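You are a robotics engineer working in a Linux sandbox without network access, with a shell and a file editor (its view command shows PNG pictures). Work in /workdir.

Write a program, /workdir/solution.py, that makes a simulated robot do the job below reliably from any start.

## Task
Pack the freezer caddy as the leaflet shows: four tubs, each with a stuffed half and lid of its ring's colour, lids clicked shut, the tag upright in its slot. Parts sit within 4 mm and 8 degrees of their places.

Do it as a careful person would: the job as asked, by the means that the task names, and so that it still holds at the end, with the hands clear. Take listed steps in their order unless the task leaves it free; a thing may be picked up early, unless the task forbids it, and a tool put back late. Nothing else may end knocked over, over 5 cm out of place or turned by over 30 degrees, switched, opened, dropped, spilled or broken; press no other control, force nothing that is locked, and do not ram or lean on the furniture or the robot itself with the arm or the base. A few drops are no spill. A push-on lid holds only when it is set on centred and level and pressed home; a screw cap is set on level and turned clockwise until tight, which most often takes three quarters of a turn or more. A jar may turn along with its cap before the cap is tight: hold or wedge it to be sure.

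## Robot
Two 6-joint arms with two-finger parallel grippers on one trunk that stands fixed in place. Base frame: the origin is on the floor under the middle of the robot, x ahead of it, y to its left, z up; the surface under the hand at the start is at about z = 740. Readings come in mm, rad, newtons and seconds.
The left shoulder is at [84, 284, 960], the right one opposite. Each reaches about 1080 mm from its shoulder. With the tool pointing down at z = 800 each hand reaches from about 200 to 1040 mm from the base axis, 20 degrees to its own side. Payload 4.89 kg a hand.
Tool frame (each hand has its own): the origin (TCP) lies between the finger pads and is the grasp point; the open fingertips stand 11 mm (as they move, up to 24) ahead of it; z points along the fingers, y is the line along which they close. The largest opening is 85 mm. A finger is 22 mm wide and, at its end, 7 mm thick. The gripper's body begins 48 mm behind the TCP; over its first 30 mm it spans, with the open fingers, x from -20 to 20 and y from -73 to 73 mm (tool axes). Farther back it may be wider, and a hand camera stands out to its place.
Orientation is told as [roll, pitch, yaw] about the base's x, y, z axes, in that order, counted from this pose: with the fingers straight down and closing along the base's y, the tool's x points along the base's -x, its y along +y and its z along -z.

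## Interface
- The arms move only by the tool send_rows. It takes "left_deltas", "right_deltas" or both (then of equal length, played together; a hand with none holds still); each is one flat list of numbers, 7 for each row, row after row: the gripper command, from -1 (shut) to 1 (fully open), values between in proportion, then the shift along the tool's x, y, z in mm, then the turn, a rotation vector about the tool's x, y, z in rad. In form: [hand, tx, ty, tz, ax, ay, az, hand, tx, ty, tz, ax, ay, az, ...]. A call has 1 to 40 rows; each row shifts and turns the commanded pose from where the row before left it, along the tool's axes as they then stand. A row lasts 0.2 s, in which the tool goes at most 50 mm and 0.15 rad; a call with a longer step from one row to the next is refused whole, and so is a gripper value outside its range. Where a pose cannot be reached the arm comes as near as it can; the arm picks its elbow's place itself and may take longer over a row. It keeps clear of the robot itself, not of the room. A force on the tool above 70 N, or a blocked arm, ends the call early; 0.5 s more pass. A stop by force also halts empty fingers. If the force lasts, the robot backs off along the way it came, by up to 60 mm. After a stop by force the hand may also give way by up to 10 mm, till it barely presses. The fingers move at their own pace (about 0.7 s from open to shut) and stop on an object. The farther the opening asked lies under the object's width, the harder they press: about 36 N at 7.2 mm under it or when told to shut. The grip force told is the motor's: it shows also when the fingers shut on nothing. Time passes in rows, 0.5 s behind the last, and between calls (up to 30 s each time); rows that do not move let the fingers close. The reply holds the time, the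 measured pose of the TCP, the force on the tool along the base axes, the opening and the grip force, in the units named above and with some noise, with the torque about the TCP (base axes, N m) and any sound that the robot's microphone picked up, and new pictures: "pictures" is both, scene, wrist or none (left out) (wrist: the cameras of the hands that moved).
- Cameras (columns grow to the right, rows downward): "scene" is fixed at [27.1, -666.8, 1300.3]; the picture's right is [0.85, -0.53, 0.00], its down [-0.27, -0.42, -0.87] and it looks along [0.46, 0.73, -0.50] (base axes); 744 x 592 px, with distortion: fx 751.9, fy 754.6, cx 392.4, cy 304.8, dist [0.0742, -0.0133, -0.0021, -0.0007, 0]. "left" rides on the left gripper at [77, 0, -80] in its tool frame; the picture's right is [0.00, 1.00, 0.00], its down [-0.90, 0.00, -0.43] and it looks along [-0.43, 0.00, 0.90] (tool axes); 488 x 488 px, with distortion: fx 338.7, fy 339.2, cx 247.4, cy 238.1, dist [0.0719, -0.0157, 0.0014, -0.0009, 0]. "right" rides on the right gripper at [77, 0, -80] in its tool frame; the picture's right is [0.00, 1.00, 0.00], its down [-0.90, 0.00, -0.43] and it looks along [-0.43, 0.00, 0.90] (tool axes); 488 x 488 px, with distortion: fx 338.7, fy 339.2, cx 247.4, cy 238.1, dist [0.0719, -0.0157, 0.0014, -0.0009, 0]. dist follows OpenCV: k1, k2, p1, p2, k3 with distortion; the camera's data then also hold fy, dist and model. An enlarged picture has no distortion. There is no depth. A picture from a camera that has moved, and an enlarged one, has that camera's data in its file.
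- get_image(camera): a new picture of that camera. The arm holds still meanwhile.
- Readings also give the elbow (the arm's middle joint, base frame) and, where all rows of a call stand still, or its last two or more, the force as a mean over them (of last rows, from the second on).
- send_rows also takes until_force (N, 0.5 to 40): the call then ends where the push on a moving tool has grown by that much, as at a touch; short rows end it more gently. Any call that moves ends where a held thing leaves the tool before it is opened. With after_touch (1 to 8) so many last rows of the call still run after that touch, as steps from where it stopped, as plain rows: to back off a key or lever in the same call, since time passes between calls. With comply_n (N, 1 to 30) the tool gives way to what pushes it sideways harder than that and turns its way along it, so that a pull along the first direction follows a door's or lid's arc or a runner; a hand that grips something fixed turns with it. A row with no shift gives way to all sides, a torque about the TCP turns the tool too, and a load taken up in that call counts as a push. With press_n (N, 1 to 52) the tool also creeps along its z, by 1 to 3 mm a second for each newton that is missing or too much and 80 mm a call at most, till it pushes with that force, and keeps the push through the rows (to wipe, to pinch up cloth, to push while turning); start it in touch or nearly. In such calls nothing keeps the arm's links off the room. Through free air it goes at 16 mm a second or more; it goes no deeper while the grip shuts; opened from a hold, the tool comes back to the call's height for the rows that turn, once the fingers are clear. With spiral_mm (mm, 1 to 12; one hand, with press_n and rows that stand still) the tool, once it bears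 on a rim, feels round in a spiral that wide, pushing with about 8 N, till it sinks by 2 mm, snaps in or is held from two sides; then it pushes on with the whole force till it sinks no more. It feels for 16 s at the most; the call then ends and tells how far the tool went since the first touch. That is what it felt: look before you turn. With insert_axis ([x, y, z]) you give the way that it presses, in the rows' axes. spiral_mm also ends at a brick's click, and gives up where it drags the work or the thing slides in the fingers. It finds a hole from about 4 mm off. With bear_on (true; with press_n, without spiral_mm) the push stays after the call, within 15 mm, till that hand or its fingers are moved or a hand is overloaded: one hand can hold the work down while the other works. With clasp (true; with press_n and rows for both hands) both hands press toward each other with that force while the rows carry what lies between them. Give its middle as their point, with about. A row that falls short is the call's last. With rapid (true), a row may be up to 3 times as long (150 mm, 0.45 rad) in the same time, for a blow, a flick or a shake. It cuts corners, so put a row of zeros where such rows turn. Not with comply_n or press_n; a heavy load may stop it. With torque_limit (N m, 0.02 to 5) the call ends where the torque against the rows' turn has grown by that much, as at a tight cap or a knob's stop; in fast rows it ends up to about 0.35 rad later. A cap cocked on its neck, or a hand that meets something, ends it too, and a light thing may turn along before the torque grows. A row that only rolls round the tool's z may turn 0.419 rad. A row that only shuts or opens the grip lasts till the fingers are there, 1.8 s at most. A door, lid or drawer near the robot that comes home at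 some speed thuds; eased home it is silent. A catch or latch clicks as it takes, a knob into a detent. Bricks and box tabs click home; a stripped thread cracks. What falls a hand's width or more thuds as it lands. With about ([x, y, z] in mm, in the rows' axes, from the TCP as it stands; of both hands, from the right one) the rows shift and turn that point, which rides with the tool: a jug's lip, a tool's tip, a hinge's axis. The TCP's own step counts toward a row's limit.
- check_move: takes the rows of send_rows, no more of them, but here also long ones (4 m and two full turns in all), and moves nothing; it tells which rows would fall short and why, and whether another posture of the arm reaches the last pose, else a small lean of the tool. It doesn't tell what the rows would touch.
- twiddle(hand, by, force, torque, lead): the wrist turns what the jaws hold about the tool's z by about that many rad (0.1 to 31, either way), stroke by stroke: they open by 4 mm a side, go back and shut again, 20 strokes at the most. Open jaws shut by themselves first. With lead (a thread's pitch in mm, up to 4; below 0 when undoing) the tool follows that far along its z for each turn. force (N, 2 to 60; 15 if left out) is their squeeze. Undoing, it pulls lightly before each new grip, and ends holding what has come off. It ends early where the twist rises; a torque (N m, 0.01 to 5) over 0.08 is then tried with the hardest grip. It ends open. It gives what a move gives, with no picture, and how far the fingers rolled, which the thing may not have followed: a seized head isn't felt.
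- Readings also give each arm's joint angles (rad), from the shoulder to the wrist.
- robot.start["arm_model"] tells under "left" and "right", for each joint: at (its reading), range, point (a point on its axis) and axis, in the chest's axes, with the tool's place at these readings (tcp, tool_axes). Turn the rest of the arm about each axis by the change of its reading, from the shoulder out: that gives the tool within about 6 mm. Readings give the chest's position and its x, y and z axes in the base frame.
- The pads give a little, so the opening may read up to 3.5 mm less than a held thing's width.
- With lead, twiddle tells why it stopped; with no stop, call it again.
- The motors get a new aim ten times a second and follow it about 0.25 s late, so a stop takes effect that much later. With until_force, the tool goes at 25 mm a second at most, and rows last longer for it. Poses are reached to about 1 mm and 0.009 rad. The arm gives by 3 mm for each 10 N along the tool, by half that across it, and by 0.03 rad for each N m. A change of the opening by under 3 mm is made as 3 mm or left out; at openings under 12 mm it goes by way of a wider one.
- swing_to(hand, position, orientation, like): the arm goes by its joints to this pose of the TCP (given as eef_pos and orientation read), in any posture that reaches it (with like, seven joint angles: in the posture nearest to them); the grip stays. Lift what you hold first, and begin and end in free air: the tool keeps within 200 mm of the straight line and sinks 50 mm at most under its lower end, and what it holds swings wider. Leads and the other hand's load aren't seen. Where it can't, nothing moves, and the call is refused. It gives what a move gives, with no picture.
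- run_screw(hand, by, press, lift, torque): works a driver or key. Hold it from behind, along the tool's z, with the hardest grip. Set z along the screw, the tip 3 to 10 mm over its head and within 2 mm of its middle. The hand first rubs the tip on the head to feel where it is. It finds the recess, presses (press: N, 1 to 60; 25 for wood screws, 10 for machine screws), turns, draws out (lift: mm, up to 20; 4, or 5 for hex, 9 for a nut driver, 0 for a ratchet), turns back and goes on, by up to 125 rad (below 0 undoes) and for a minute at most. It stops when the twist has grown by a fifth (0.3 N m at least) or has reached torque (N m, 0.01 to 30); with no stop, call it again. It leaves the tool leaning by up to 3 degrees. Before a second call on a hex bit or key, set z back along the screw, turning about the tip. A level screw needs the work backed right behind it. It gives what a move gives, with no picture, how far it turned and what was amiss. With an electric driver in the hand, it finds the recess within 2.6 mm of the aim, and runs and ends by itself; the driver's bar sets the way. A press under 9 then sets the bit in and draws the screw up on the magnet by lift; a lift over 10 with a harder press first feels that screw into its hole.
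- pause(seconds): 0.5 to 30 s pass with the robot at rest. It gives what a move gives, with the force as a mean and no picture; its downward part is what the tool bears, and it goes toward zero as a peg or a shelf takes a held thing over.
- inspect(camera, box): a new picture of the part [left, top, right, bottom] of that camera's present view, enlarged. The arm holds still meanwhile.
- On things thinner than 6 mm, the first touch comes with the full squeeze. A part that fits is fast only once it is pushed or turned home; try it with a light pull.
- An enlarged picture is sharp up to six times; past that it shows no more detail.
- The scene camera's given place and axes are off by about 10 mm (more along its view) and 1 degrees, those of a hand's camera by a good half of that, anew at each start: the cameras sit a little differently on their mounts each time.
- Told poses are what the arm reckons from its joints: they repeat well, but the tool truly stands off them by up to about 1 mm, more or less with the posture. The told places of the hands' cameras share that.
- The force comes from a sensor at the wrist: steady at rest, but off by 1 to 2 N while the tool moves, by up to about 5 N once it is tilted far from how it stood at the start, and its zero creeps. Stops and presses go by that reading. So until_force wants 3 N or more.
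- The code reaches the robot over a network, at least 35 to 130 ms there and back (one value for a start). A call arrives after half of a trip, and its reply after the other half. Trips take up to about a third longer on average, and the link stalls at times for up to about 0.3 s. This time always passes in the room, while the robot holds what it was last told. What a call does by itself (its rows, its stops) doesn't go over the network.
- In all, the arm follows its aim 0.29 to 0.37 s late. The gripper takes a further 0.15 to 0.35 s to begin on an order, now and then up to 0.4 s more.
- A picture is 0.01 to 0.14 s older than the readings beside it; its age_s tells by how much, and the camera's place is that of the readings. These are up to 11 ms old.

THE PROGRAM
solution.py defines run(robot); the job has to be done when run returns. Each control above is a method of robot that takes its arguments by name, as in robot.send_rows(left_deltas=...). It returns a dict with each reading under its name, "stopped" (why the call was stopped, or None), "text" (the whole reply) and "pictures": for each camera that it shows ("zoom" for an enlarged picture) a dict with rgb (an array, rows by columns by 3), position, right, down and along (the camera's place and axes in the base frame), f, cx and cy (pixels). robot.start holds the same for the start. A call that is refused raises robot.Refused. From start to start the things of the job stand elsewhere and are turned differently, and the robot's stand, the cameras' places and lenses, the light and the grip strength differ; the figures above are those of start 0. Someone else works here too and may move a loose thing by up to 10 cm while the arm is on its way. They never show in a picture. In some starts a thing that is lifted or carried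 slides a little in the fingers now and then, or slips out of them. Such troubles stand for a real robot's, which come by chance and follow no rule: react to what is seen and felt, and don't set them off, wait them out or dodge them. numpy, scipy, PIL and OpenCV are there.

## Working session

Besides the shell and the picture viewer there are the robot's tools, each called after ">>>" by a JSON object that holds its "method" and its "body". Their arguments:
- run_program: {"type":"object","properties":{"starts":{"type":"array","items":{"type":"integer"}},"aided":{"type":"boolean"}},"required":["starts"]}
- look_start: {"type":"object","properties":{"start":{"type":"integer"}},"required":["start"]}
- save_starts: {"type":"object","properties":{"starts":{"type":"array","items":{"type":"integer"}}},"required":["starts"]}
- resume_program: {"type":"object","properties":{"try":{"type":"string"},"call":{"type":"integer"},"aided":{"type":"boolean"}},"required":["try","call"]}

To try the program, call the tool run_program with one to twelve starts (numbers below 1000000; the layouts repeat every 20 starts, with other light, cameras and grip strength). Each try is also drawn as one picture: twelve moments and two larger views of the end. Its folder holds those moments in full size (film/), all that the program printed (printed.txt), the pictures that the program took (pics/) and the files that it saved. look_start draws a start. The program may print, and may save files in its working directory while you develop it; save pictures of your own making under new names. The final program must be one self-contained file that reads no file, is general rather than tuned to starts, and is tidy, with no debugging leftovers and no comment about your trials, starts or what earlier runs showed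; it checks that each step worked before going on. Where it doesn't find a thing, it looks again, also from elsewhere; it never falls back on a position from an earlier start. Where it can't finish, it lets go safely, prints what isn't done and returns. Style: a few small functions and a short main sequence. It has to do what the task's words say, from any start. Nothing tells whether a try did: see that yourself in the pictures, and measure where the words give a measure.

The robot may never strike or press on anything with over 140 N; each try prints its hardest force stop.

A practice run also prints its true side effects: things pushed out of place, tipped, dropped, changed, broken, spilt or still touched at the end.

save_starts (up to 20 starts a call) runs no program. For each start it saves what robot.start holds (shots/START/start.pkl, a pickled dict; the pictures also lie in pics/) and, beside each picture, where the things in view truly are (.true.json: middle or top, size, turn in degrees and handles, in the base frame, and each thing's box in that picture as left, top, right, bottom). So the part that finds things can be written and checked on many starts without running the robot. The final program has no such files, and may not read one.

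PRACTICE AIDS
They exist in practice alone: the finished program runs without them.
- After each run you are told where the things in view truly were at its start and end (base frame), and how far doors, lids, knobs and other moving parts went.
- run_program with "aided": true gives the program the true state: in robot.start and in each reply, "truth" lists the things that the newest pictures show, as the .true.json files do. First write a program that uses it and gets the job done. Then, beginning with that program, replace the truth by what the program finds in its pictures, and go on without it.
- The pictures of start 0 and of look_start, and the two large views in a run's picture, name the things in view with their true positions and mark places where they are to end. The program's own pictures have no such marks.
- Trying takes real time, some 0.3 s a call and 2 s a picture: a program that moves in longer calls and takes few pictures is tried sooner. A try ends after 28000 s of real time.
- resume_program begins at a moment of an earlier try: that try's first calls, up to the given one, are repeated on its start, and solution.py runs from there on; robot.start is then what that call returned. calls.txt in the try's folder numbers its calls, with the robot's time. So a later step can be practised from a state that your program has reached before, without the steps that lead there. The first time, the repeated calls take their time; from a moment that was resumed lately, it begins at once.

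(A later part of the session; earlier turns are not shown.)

View /workdir/my/scenes8.png

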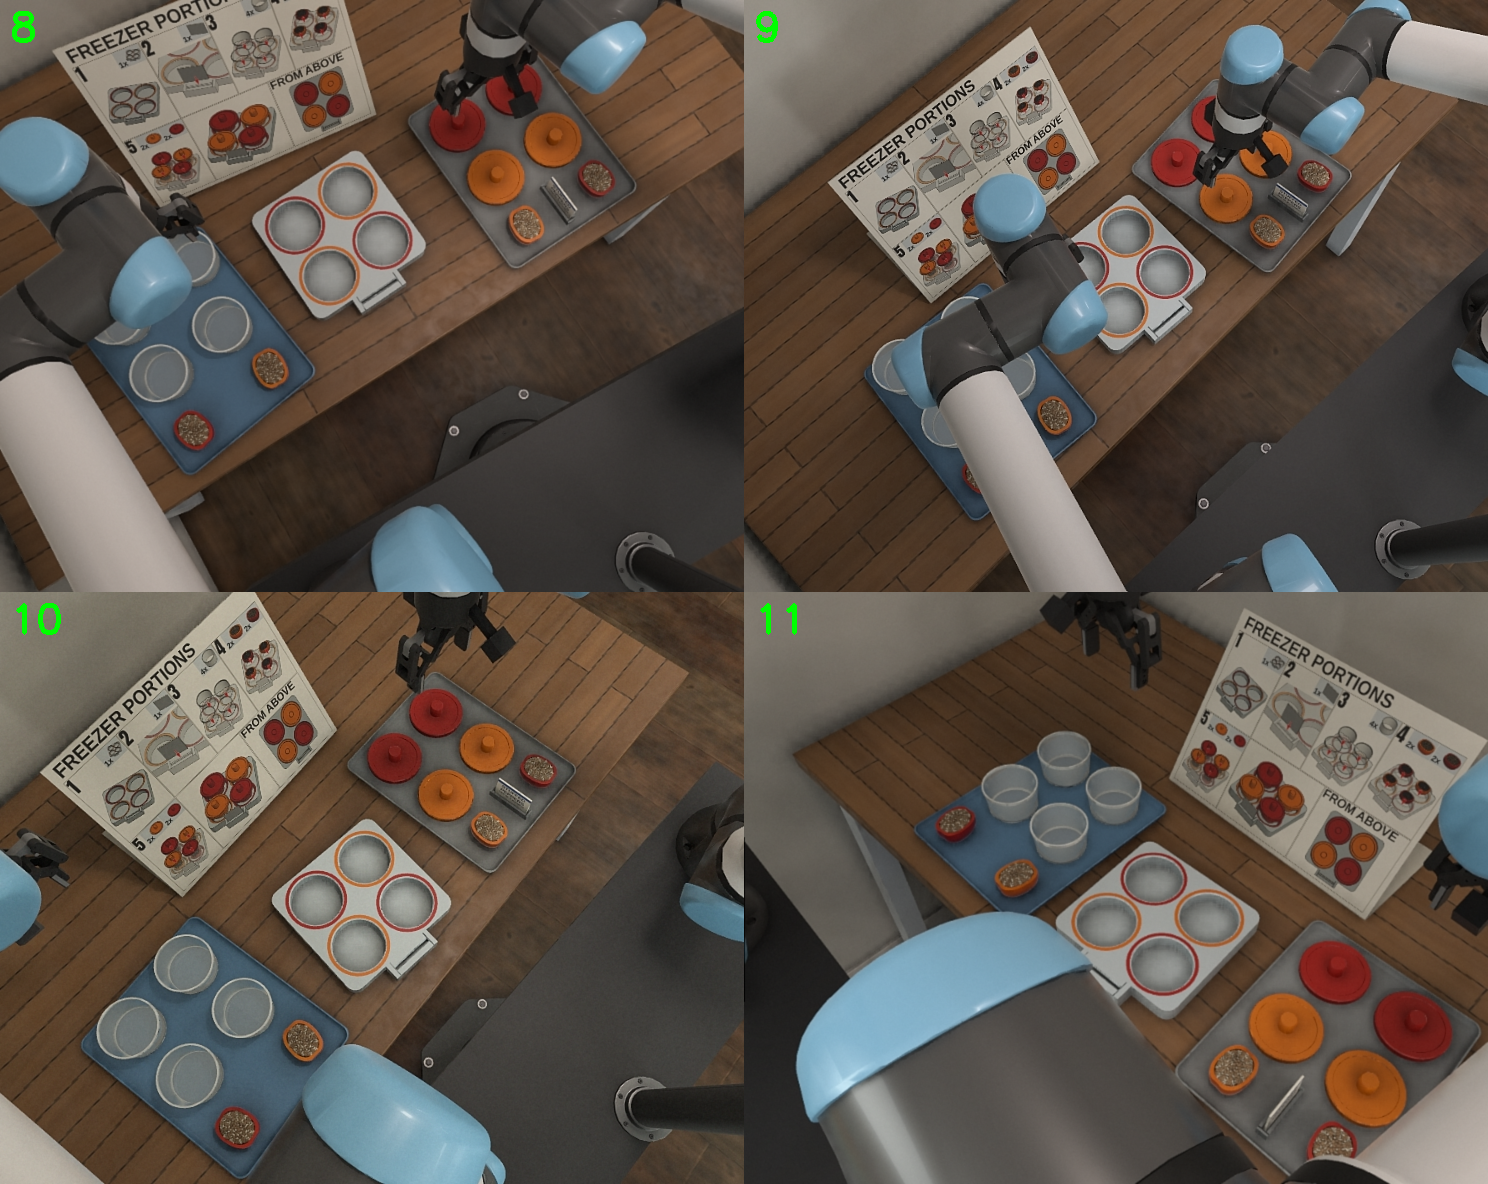

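View /workdir/my/scenes12.png

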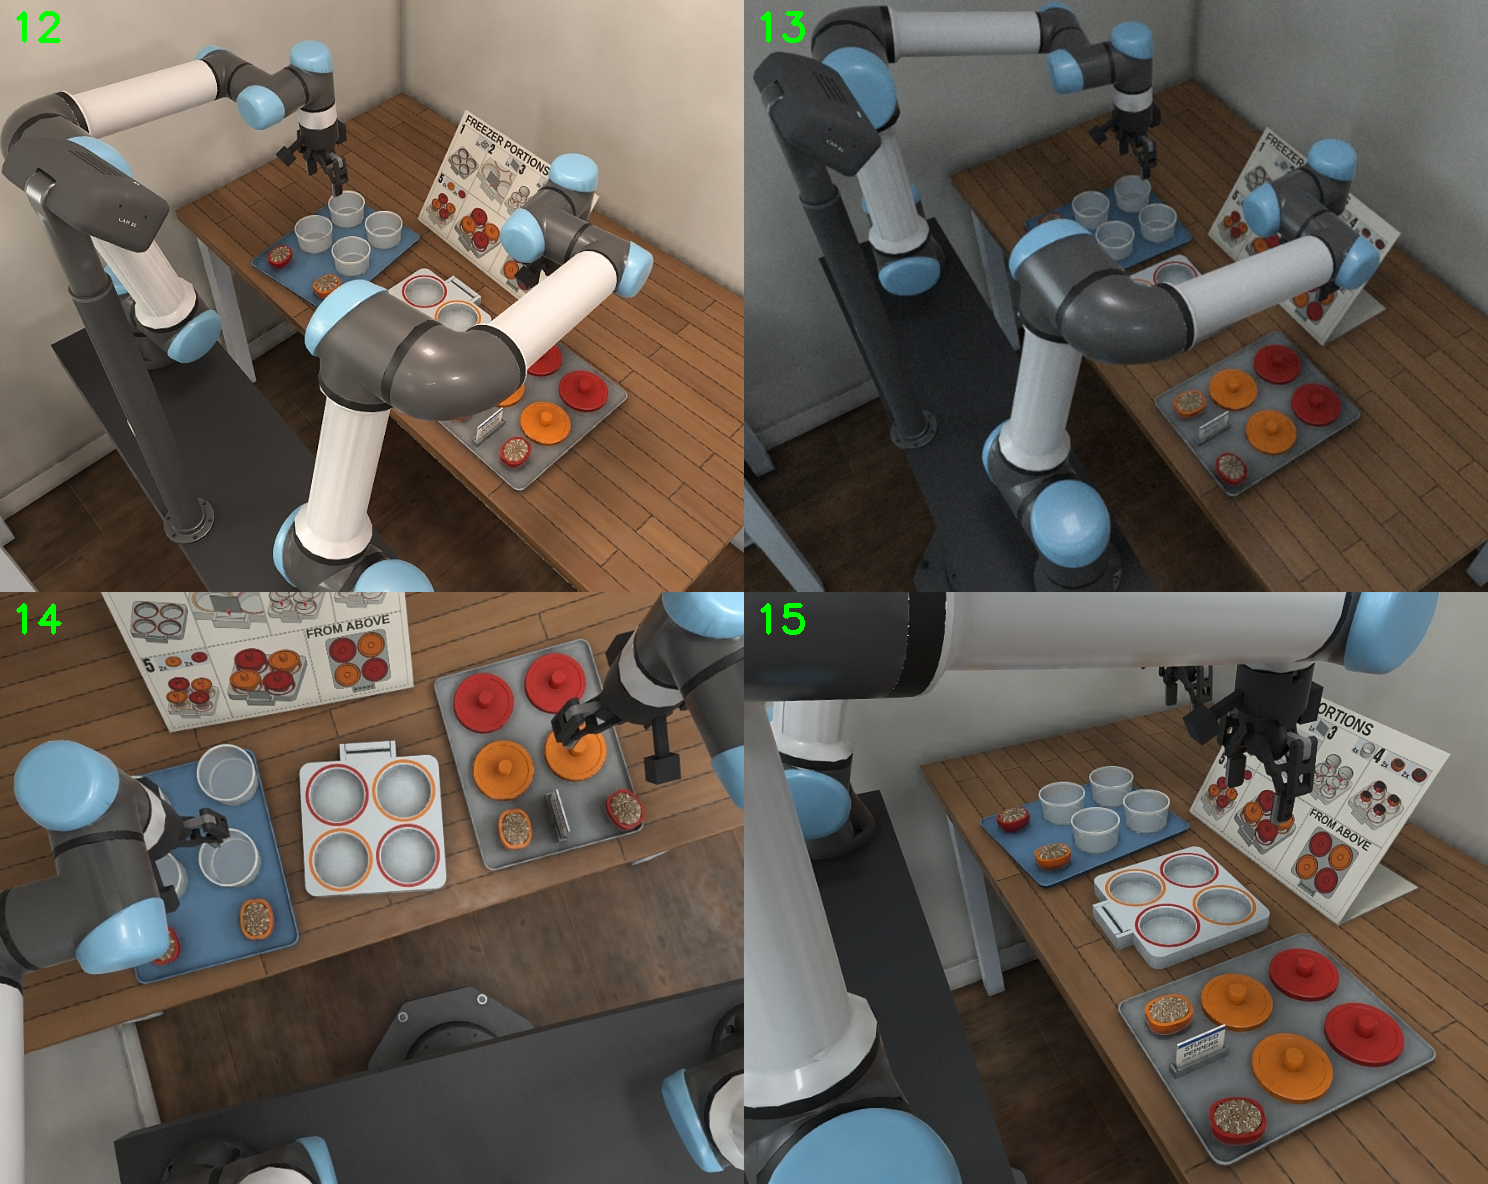

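View /workdir/my/scenes16.png

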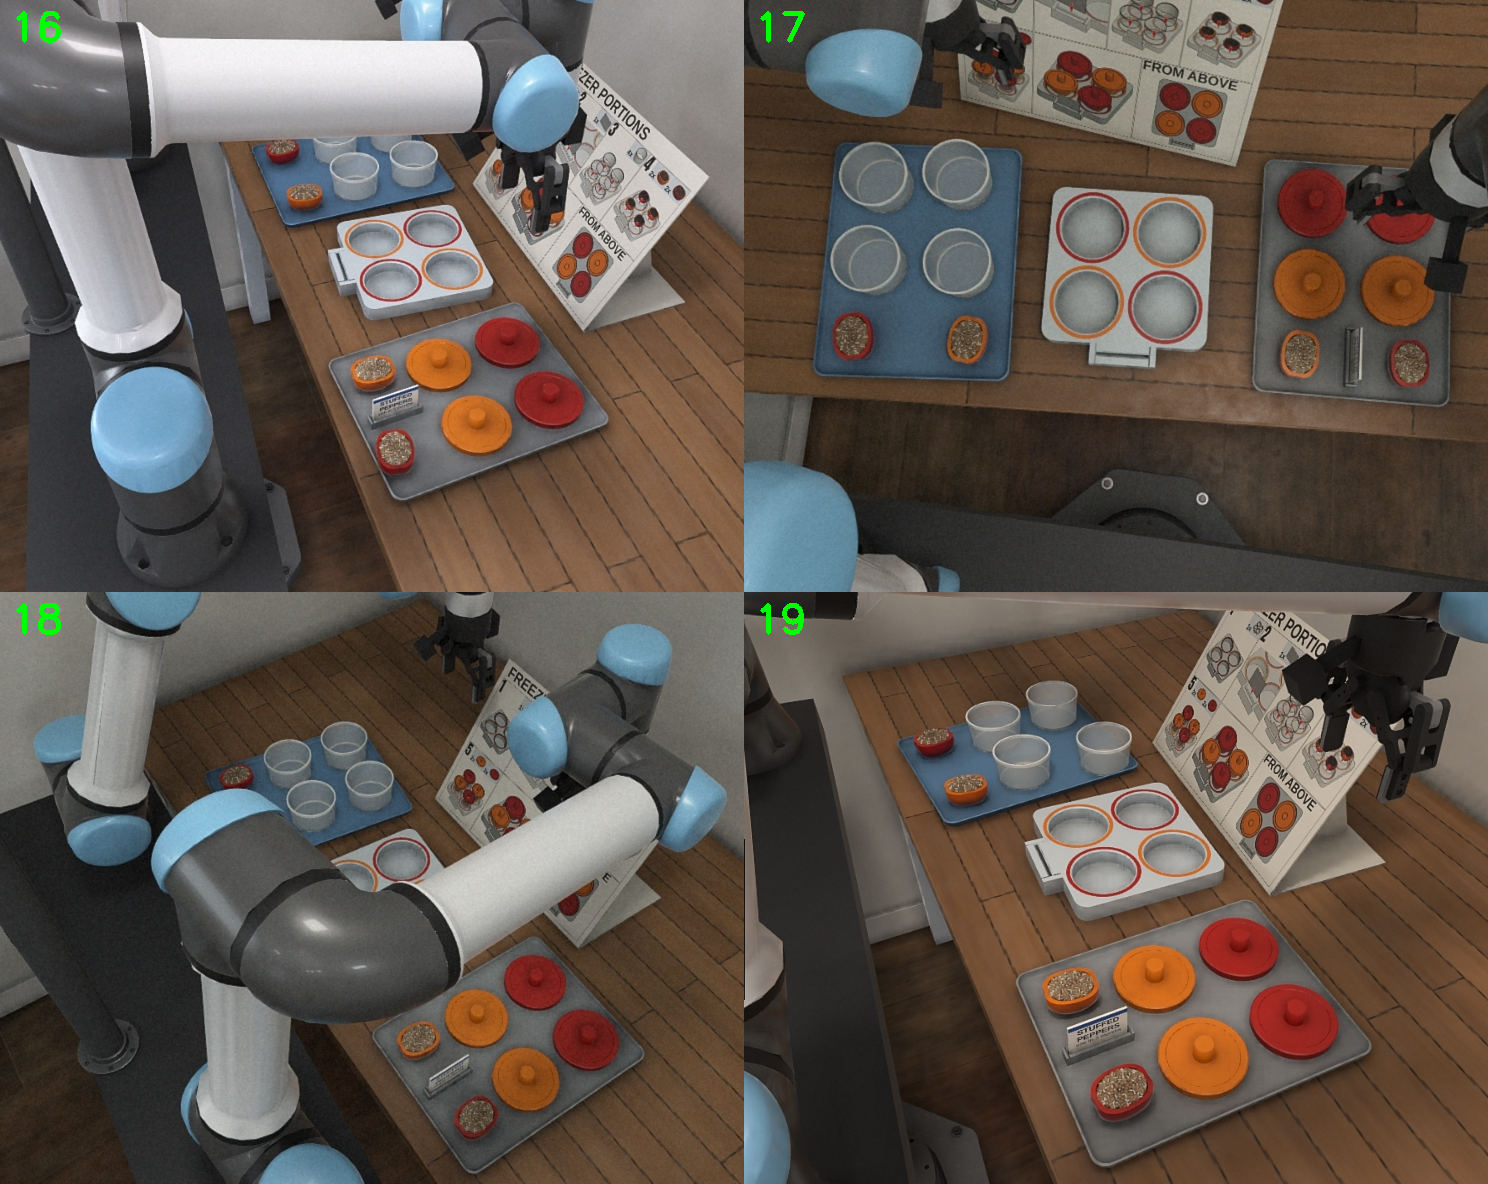

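```bash
cd /workdir; cat > solution.py <<'EOF'
import numpy as np, pickle, cv2
from scipy.spatial.transform import Rotation as Rot
R0=np.diag([-1.,1,-1])
def rot(rpy): return Rot.from_euler('xyz',rpy).as_matrix()@R0
def rows(p0,Ra,p1,Rb,g):
    rv=Rot.from_matrix(Ra.T@Rb).as_rotvec()
    n=int(max(1,np.ceil(np.linalg.norm(p1-p0)/40),np.ceil(np.linalg.norm(rv)/0.14)))
    out=[];R=Ra
    for i in range(n):
        out+=[g]+list(R.T@(p1-p0)/n)+list(rv/n)
        R=R@Rot.from_rotvec(rv/n).as_matrix()
    return [float(x) for x in out]
def run(robot):
    s=robot.start
    print(s.get('truth'))
    def go(h,p,rpy,g=1,**k):
        nonlocal s
        s=robot.send_rows(**{h+'_deltas':rows(np.array(s[h+'_eef_pos']),rot(s[h+'_orientation']),np.array(p,float),rot(rpy),g)},**k)
        print(s['text']); print(p,rpy)
        return s
    for box in ([300,0,570,225],[310,10,440,110],[430,40,560,150],[300,85,430,185],[420,120,540,225],[330,290,410,354],[470,350,610,440],[140,120,310,260]):
        z=robot.inspect(camera='scene',box=box)
        print({k:(v if k!='rgb' else v.shape) for k,v in z['pictures']['zoom'].items()}, z['text'])
    go('left',[480,450,950],[0,0,0],pictures='wrist')
    go('right',[500,-150,950],[0,0,0],pictures='wrist')
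    go('right',[430,-150,900],[0,0,0],pictures='wrist')
    go('right',[500,100,950],[0,0,0],pictures='wrist')
    go('right',[450,120,1000],[0,-0.6,0],pictures='wrist')
    z=robot.inspect(camera='right',box=[0,0,487,487])
EOF
```

```text
(no output)
```

>>> {"method": "run_program", "body": {"starts": [2], "aided": true}}

```text
start 2: the program ran to its end; ended at 9 s after 14 calls; force stops 0; side effects: none; picture: runs/002_start2/film.png
truly, at the start (base frame, mm): freezer caddy middle [486.0, 124.0, 753.0], turned -91.0 degrees; freezer tub middle [556.0, 533.0, 770.0], turned -83.0 degrees; red stuffed half middle [332.0, 520.0, 763.0], turned 15.0 degrees; freezer tub middle [572.0, 410.0, 770.0], turned -83.0 degrees; orange stuffed half middle [380.0, -114.0, 763.0], turned -5.0 degrees; freezer tub middle [437.0, 517.0, 770.0], turned -83.0 degrees; orange stuffed half middle [352.0, 365.0, 763.0], turned -2.0 degrees; freezer tub middle [453.0, 394.0, 770.0], turned -83.0 degrees; red stuffed half middle [382.0, -263.0, 763.0], turned 6.0 degrees; freezer tag middle [385.0, -188.0, 772.0], turned 1.0 degrees; red tub lid middle [604.0, -123.0, 759.0], turned -89.0 degrees; orange tub lid middle [484.0, -125.0, 759.0], turned -89.0 degrees; orange tub lid middle [486.0, -249.0, 759.0], turned -89.0 degrees; red tub lid middle [606.0, -247.0, 759.0], turned -89.0 degrees; grey lid tray middle [497.0, -187.0, 749.0], turned -89.0 degrees; blue tub tray middle [457.0, 457.0, 746.0], turned -83.0 degrees
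truly, at the end (base frame, mm): freezer caddy middle [486.0, 124.0, 753.0], turned -91.0 degrees; freezer tub middle [556.0, 533.0, 770.0], turned -83.0 degrees; red stuffed half middle [332.0, 520.0, 763.0], turned 15.0 degrees; freezer tub middle [572.0, 410.0, 770.0], turned -83.0 degrees; orange stuffed half middle [380.0, -114.0, 763.0], turned -5.0 degrees; freezer tub middle [437.0, 517.0, 770.0], turned -83.0 degrees; orange stuffed half middle [352.0, 365.0, 763.0], turned -2.0 degrees; freezer tub middle [453.0, 394.0, 770.0], turned -83.0 degrees; freezer tag middle [385.0, -188.0, 772.0], turned 1.0 degrees; red tub lid middle [604.0, -123.0, 759.0], turned -89.0 degrees; orange tub lid middle [484.0, -125.0, 759.0], turned -89.0 degrees; orange tub lid middle [486.0, -249.0, 759.0], turned -89.0 degrees; red tub lid middle [606.0, -247.0, 759.0], turned -89.0 degrees; blue tub tray middle [457.0, 457.0, 746.0], turned -83.0 degrees; freezer leaflet middle [768.0, 189.0, 873.0], turned -93.0 degrees; grey lid tray middle [497.0, -187.0, 749.0], turned -89.0 degrees
z of: [2.618, -3.316]
chest position: [-0.1, 0.0, 960.1]
chest axes: [[1.0, -0.0001, 0.0001], [0.0001, 1.0, 0.0], [-0.0001, 0.0, 1.0]]
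[500, -150, 950] [0, 0, 0]
time_s: 5.3
left_eef_pos: [479.8, 450.4, 950.1]
left_orientation: [0.0, 0.0, 0.0]
left_ft_force: [0.3, -0.6, 0.0]
left_torque: [0.08, 0.04, 0.01]
left_opening: 85.2
left_grip_force: 0.0
left_joint angles: [-0.396, -0.101, 0.0, 2.182, 2.079, 1.571, -0.396]
left_elbow: [22.9, 396.9, 1383.0]
right_eef_pos: [429.7, -150.1, 900.1]
right_orientation: [0.0, -0.002, 0.0]
right_ft_force: [0.5, 0.0, 0.2]
right_torque: [0.01, 0.08, 0.0]
right_opening: 85.2
right_grip_force: 0.1
right_joint angles: [0.333, 0.068, 0.0, 2.168, 2.238, 1.571, 0.333]
right_elbow: [84.9, -404.0, 1384.0]
right joints allow a turn about the tool's z of: [2.618, -3.316]
chest position: [-0.1, 0.0, 960.1]
chest axes: [[1.0, 0.0, 0.0001], [0.0, 1.0, 0.0], [-0.0001, 0.0, 1.0]]
[430, -150, 900] [0, 0, 0]
time_s: 7.4
left_eef_pos: [479.8, 450.6, 950.0]
left_orientation: [0.0, 0.0, 0.0]
left_ft_force: [0.4, 0.1, -0.1]
left_torque: [-0.03, 0.05, 0.01]
left_opening: 85.2
left_grip_force: 0.0
left_joint angles: [-0.396, -0.103, 0.0, 2.182, 2.079, 1.571, -0.396]
left_elbow: [22.9, 396.9, 1383.0]
right_eef_pos: [500.5, 100.2, 949.2]
right_orientation: [-0.002, 0.005, -0.002]
right_ft_force: [-0.2, 0.0, 0.1]
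right_torque: [0.0, -0.03, -0.01]
right_opening: 85.2
right_grip_force: 0.0
right_joint angles: [0.67, 0.499, 0.0, 1.44, 1.934, 1.569, 0.67]
right_elbow: [215.2, -288.0, 1333.2]
right joints allow a turn about the tool's z of: [2.269, -3.665]
chest position: [-0.0, 0.1, 960.1]
chest axes: [[1.0, 0.0001, 0.0], [-0.0001, 1.0, -0.0001], [0.0, 0.0001, 1.0]]
[500, 100, 950] [0, 0, 0]
time_s: 9.1
left_eef_pos: [479.8, 450.4, 950.0]
left_orientation: [0.0, 0.0, 0.0]
left_ft_force: [0.7, 0.1, 0.5]
left_torque: [-0.02, 0.1, 0.01]
left_opening: 85.2
left_grip_force: 0.1
left_joint angles: [-0.396, -0.101, 0.0, 2.182, 2.079, 1.571, -0.396]
left_elbow: [22.9, 396.9, 1383.0]
right_eef_pos: [450.2, 119.8, 1000.1]
right_orientation: [0.003, -0.602, 0.0]
right_ft_force: [0.0, -0.5, 1.5]
right_torque: [0.06, 0.1, 0.06]
right_opening: 85.2
right_grip_force: 0.0
right_joint angles: [0.906, 0.36, 0.0, 1.738, 2.503, 2.032, 0.808]
right_elbow: [146.9, -298.1, 1358.0]
right joints allow a turn about the tool's z of: [2.094, -3.84]
chest position: [-0.1, 0.0, 960.1]
chest axes: [[1.0, 0.0, 0.0001], [0.0, 1.0, 0.0], [-0.0001, 0.0, 1.0]]
[450, 120, 1000] [0, -0.6, 0]
```

```bash
cd /workdir; ls runs/002_start2 runs/002_start2/*/; cat runs/002_start2/calls.txt | cut -c1-200; head -c 6000 runs/002_start2/printed.txt
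```

```text
runs/002_start2:
calls.txt
film
film.png
pics
printed.txt
solution.py

runs/002_start2/film/:
00_0s.png
01_0s.png
02_0s.png
03_5s.png
04_5s.png
05_5s.png
06_5s.png
07_5s.png
08_5s.png
09_9s.png
10_9s.png
11_9s.png

runs/002_start2/pics/:
000_left.json
000_left.png
000_right.json
000_right.png
000_scene.json
000_scene.png
001_zoom.json
001_zoom.png
002_zoom.json
002_zoom.png
003_zoom.json
003_zoom.png
004_zoom.json
004_zoom.png
005_zoom.json
005_zoom.png
006_zoom.json
006_zoom.png
007_zoom.json
007_zoom.png
008_zoom.json
008_zoom.png
009_left.json
009_left.png
010_right.json
010_right.png
011_right.json
011_right.png
013_right.json
013_right.png
014_right.json
014_right.png
015_zoom.json
015_zoom.png
1 0.1 s inspect
2 0.1 s inspect
3 0.2 s inspect
4 0.3 s inspect
5 0.3 s inspect
6 0.4 s inspect
7 0.4 s inspect
8 0.5 s inspect
9 2.2 s send_rows
10 3.9 s send_rows
11 5.3 s send_rows
12 7.4 s send_rows
13 9.1 s send_rows
14 9.2 s inspect
[{'name': 'freezer caddy', 'centre': [486.0, 124.0, 753.0], 'size': [230.0, 250.0, 26.0], 'yaw': -91.0, 'tilt': 0, 'foot_top_z': [740.0, 766.0]}, {'name': 'freezer tub', 'centre': [556.0, 533.0, 770.0], 'size': [92.0, 92.0, 52.0], 'yaw': -83.0, 'tilt': 0, 'foot_top_z': [744.0, 796.0]}, {'name': 'red stuffed half', 'centre': [332.0, 520.0, 763.0], 'size': [68.0, 52.0, 39.0], 'yaw': 15.0, 'tilt': 0, 'foot_top_z': [744.0, 783.0]}, {'name': 'freezer tub', 'centre': [572.0, 410.0, 770.0], 'size': [92.0, 92.0, 52.0], 'yaw': -83.0, 'tilt': 0, 'foot_top_z': [744.0, 796.0]}, {'name': 'orange stuffed half', 'centre': [380.0, -114.0, 763.0], 'size': [68.0, 52.0, 39.0], 'yaw': -5.0, 'tilt': 0, 'foot_top_z': [744.0, 783.0]}, {'name': 'freezer tub', 'centre': [437.0, 517.0, 770.0], 'size': [92.0, 92.0, 52.0], 'yaw': -83.0, 'tilt': 0, 'foot_top_z':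 [744.0, 796.0]}, {'name': 'orange stuffed half', 'centre': [352.0, 365.0, 763.0], 'size': [68.0, 52.0, 39.0], 'yaw': -2.0, 'tilt': 0, 'foot_top_z': [744.0, 783.0]}, {'name': 'freezer tub', 'centre': [453.0, 394.0, 770.0], 'size': [92.0, 92.0, 52.0], 'yaw': -83.0, 'tilt': 0, 'foot_top_z': [744.0, 796.0]}, {'name': 'red stuffed half', 'centre': [382.0, -263.0, 763.0], 'size': [68.0, 52.0, 39.0], 'yaw': 6.0, 'tilt': 0, 'foot_top_z': [744.0, 783.0]}, {'name': 'freezer tag', 'centre': [385.0, -188.0, 772.0], 'size': [70.0, 3.0, 56.0], 'yaw': 1.0, 'tilt': 0, 'foot_top_z': [744.0, 800.0]}, {'name': 'red tub lid', 'centre': [604.0, -123.0, 759.0], 'size': [101.0, 101.0, 30.0], 'yaw': -89.0, 'tilt': 0, 'foot_top_z': [744.0, 774.0]}, {'name': 'orange tub lid', 'centre': [484.0, -125.0, 759.0], 'size': [101.0, 101.0, 30.0], 'yaw': -89.0, 'tilt': 0, 'foot_top_z': [744.0, 774.0]}, {'name': 'orange tub lid', 'centre': [486.0, -249.0, 759.0], 'size': [101.0, 101.0, 30.0], 'yaw': -89.0, 'tilt': 0, 'foot_top_z': [744.0, 774.0]}, {'name': 'red tub lid', 'centre': [606.0, -247.0, 759.0], 'size': [101.0, 101.0, 30.0], 'yaw': -89.0, 'tilt': 0, 'foot_top_z': [744.0, 774.0]}, {'name': 'grey lid tray', 'centre': [497.0, -187.0, 749.0], 'size': [270.0, 340.0, 18.0], 'yaw': -89.0, 'tilt': 0, 'foot_top_z': [740.0, 758.0]}, {'name': 'blue tub tray', 'centre': [457.0, 457.0, 746.0], 'size': [270.0, 340.0, 12.0], 'yaw': -83.0, 'tilt': 0, 'foot_top_z': [740.0, 752.0]}]
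{'position': array([  89.9,  -32.2, 1807.8]), 'right': array([ 0.3838, -0.9234,  0.    ]), 'down': array([-0.8679, -0.3607, -0.3414]), 'along': array([ 0.3153,  0.131 , -0.9399]), 'f': 1684.5, 'cx': 258.4, 'cy': 802.3, 'age_s': 0.042, 'rgb': (590, 744, 3)} 2.69 times; it has an f, cx and cy of its own
{'position': array([  89.9,  -32.2, 1807.8]), 'right': array([ 0.3838, -0.9234,  0.    ]), 'down': array([-0.8679, -0.3607, -0.3414]), 'along': array([ 0.3153,  0.131 , -0.9399]), 'f': 3613.5, 'cx': 471.1, 'cy': 1683.0, 'age_s': 0.036, 'rgb': (590, 744, 3)} 5.78 times; it has an f, cx and cy of its own
{'position': array([  89.9,  -32.2, 1807.8]), 'right': array([ 0.3838, -0.9234,  0.    ]), 'down': array([-0.8679, -0.3607, -0.3414]), 'along': array([ 0.3153,  0.131 , -0.9399]), 'f': 3437.8, 'cx': -186.1, 'cy': 1428.3, 'age_s': 0.029, 'rgb': (590, 744, 3)} 5.50 times; it has an f, cx and cy of its own
{'position': array([  89.9,  -32.2, 1807.8]), 'right': array([ 0.3838, -0.9234,  0.    ]), 'down': array([-0.8679, -0.3607, -0.3414]), 'along': array([ 0.3153,  0.131 , -0.9399]), 'f': 3597.4, 'cx': 528.4, 'cy': 1259.2, 'age_s': 0.032, 'rgb': (590, 744, 3)} 5.75 times; it has an f, cx and cy of its own
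{'position': array([  89.9,  -32.2, 1807.8]), 'right': array([ 0.3838, -0.9234,  0.    ]), 'down': array([-0.8679, -0.3607, -0.3414]), 'along': array([ 0.3153,  0.131 , -0.9399]), 'f': 3561.3, 'cx': -124.2, 'cy': 1039.7, 'age_s': 0.048, 'rgb': (590, 744, 3)} 5.69 times; it has an f, cx and cy of its own
{'position': array([  89.9,  -32.2, 1807.8]), 'right': array([ 0.3838, -0.9234,  0.    ]), 'down': array([-0.8679, -0.3607, -0.3414]), 'along': array([ 0.3153,  0.131 , -0.9399]), 'f': 5787.6, 'cx': 578.9, 'cy': 136.1, 'age_s': 0.041, 'rgb': (590, 744, 3)} 9.25 times; it has an f, cx and cy of its own
{'position': array([  89.9,  -32.2, 1807.8]), 'right': array([ 0.3838, -0.9234,  0.    ]), 'down': array([-0.8679, -0.3607, -0.3414]), 'along': array([ 0.3153,  0.131 , -0.9399]), 'f': 3361.0, 'cx': -415.6, 'cy': -186.4, 'age_s': 0.034, 'rgb': (590, 744, 3)} 5.37 times; it has an f, cx and cy of its own
{'position': array([  89.9,  -32.2, 1807.8]), 'right': array([ 0.3838, -0.9234,  0.    ]), 'down': array([-0.8679, -0.3607, -0.3414]), 'along': array([ 0.3153,  0.131 , -0.9399]), 'f': 2664.0, 'cx': 1076.3, 'cy': 776.7, 'age_s': 0.027, 'rgb': (590, 744, 3)} 4.26 times; it has an f, cx and cy of its own
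time_s: 2.2
left_eef_pos: [479.8, 450.5, 950.0]
left_orientation: [0.0, 0.0, 0.0]
left_ft_force: [0.8, -0.8, -0.2]
left_torque: [0.1, 0.1, 0.01]
left_opening: 85.2
left_grip_force: 0.0
left_joint angles: [-0.396, -0.103, 0.0, 2.182, 2.079, 1.571, -0.398]
left_elbow: [22.9, 396.9, 1383.0]
right_eef_pos: [637.5, -140.1, 1033.7]
right_orientation: [0.0, 0.0, 0.0]
right_ft_force: [0.4, 0.0, 0.1]
right_torque: [0.0, 0.07, 0.0]
right_opening: 85.2
right_grip_force: 0.0
right_joint angles: [0.241, 0.347, 0.0, 1.44, 1.787, 1.571, 0.241]
right_elbow: [199.1, -379.2, 1360.1]
left joints allow a turn about the tool's z of: [2.618, -3.316]
chest position: [-0.0, 0.0, 960.1]
chest axes: [[1.0, 0.0, 0.0], [0.0, 1.0, 0.0], [0.0, 0.0, 1.0]]
[480, 450, 950] [0, 0, 0]
time_s: 3.9
left_eef_pos: [479.8, 450.4, 950.0]
left_orientation: [0.0, 0.0, 0.0]
left_ft_force: [0.6, -0.6, 0.1]
left_torque: [0.09, 0.09, 0.01]
left_opening: 85.2
left_grip_force: 0.1
left_joint angles: [-0.396, -0.101, 0.0, 2.182, 2.079, 1.571, -0.396]
left_elbow: [22.9, 396.9, 1383.0]
right_eef_pos: [499.7, -150.0, 950.4]
right_orientation: [0.0, -0.002, 0.0]
right_ft_force: [0.1, 0.0, 0.3]
right_torque: [0.01, 0.02, 0.0]
right_opening: 85.2
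right_grip_force: 0.2
right_joint angles: [0.28
```

View /workdir/runs/002_start2/pics/001_zoom.png

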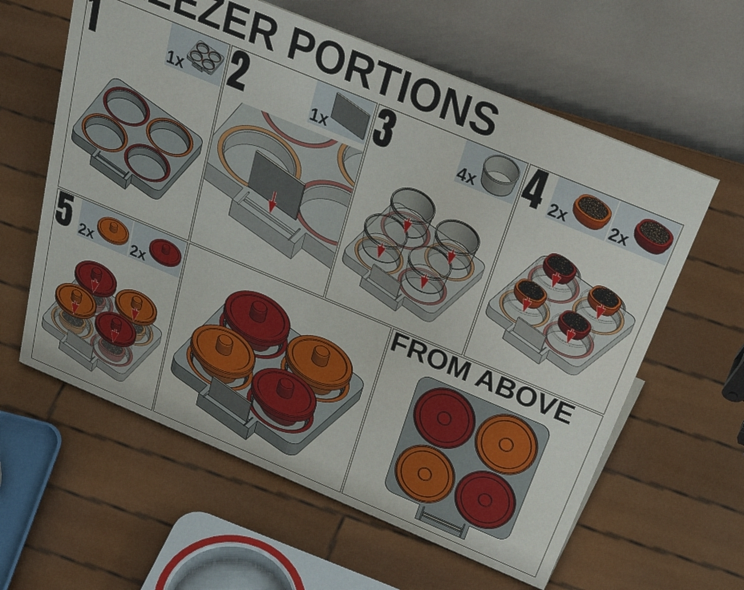

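```bash
cd /workdir; cat > mont.py <<'EOF'
import sys,cv2,numpy as np
out=sys.argv[1]; cols=int(sys.argv[2]); fs=sys.argv[3:]
ims=[cv2.imread(f) for f in fs]
H=max(i.shape[0] for i in ims);W=max(i.shape[1] for i in ims)
rows=(len(ims)+cols-1)//cols
m=np.zeros((rows*H,cols*W,3),np.uint8)
for k,(i,f) in enumerate(zip(ims,fs)):
    r,c=divmod(k,cols); m[r*H:r*H+i.shape[0],c*W:c*W+i.shape[1]]=i
    cv2.putText(m,f.split('/')[-1][:-4],(c*W+4,r*H+14),0,0.5,(0,255,0),1)
s=min(1,1600/m.shape[1],1600/m.shape[0])
if s<1: m=cv2.resize(m,None,fx=s,fy=s,interpolation=cv2.INTER_AREA)
cv2.imwrite(out,m)
EOF
P=runs/002_start2/pics; python3 mont.py my/m1.png 2 $P/00[2-5]_zoom.png;  python3 mont.py my/m2.png 2 $P/00[6-8]_zoom.png; python3 mont.py my/m3.png 3 $P/009_left.png $P/01*.png
```

```text
(no output)
```

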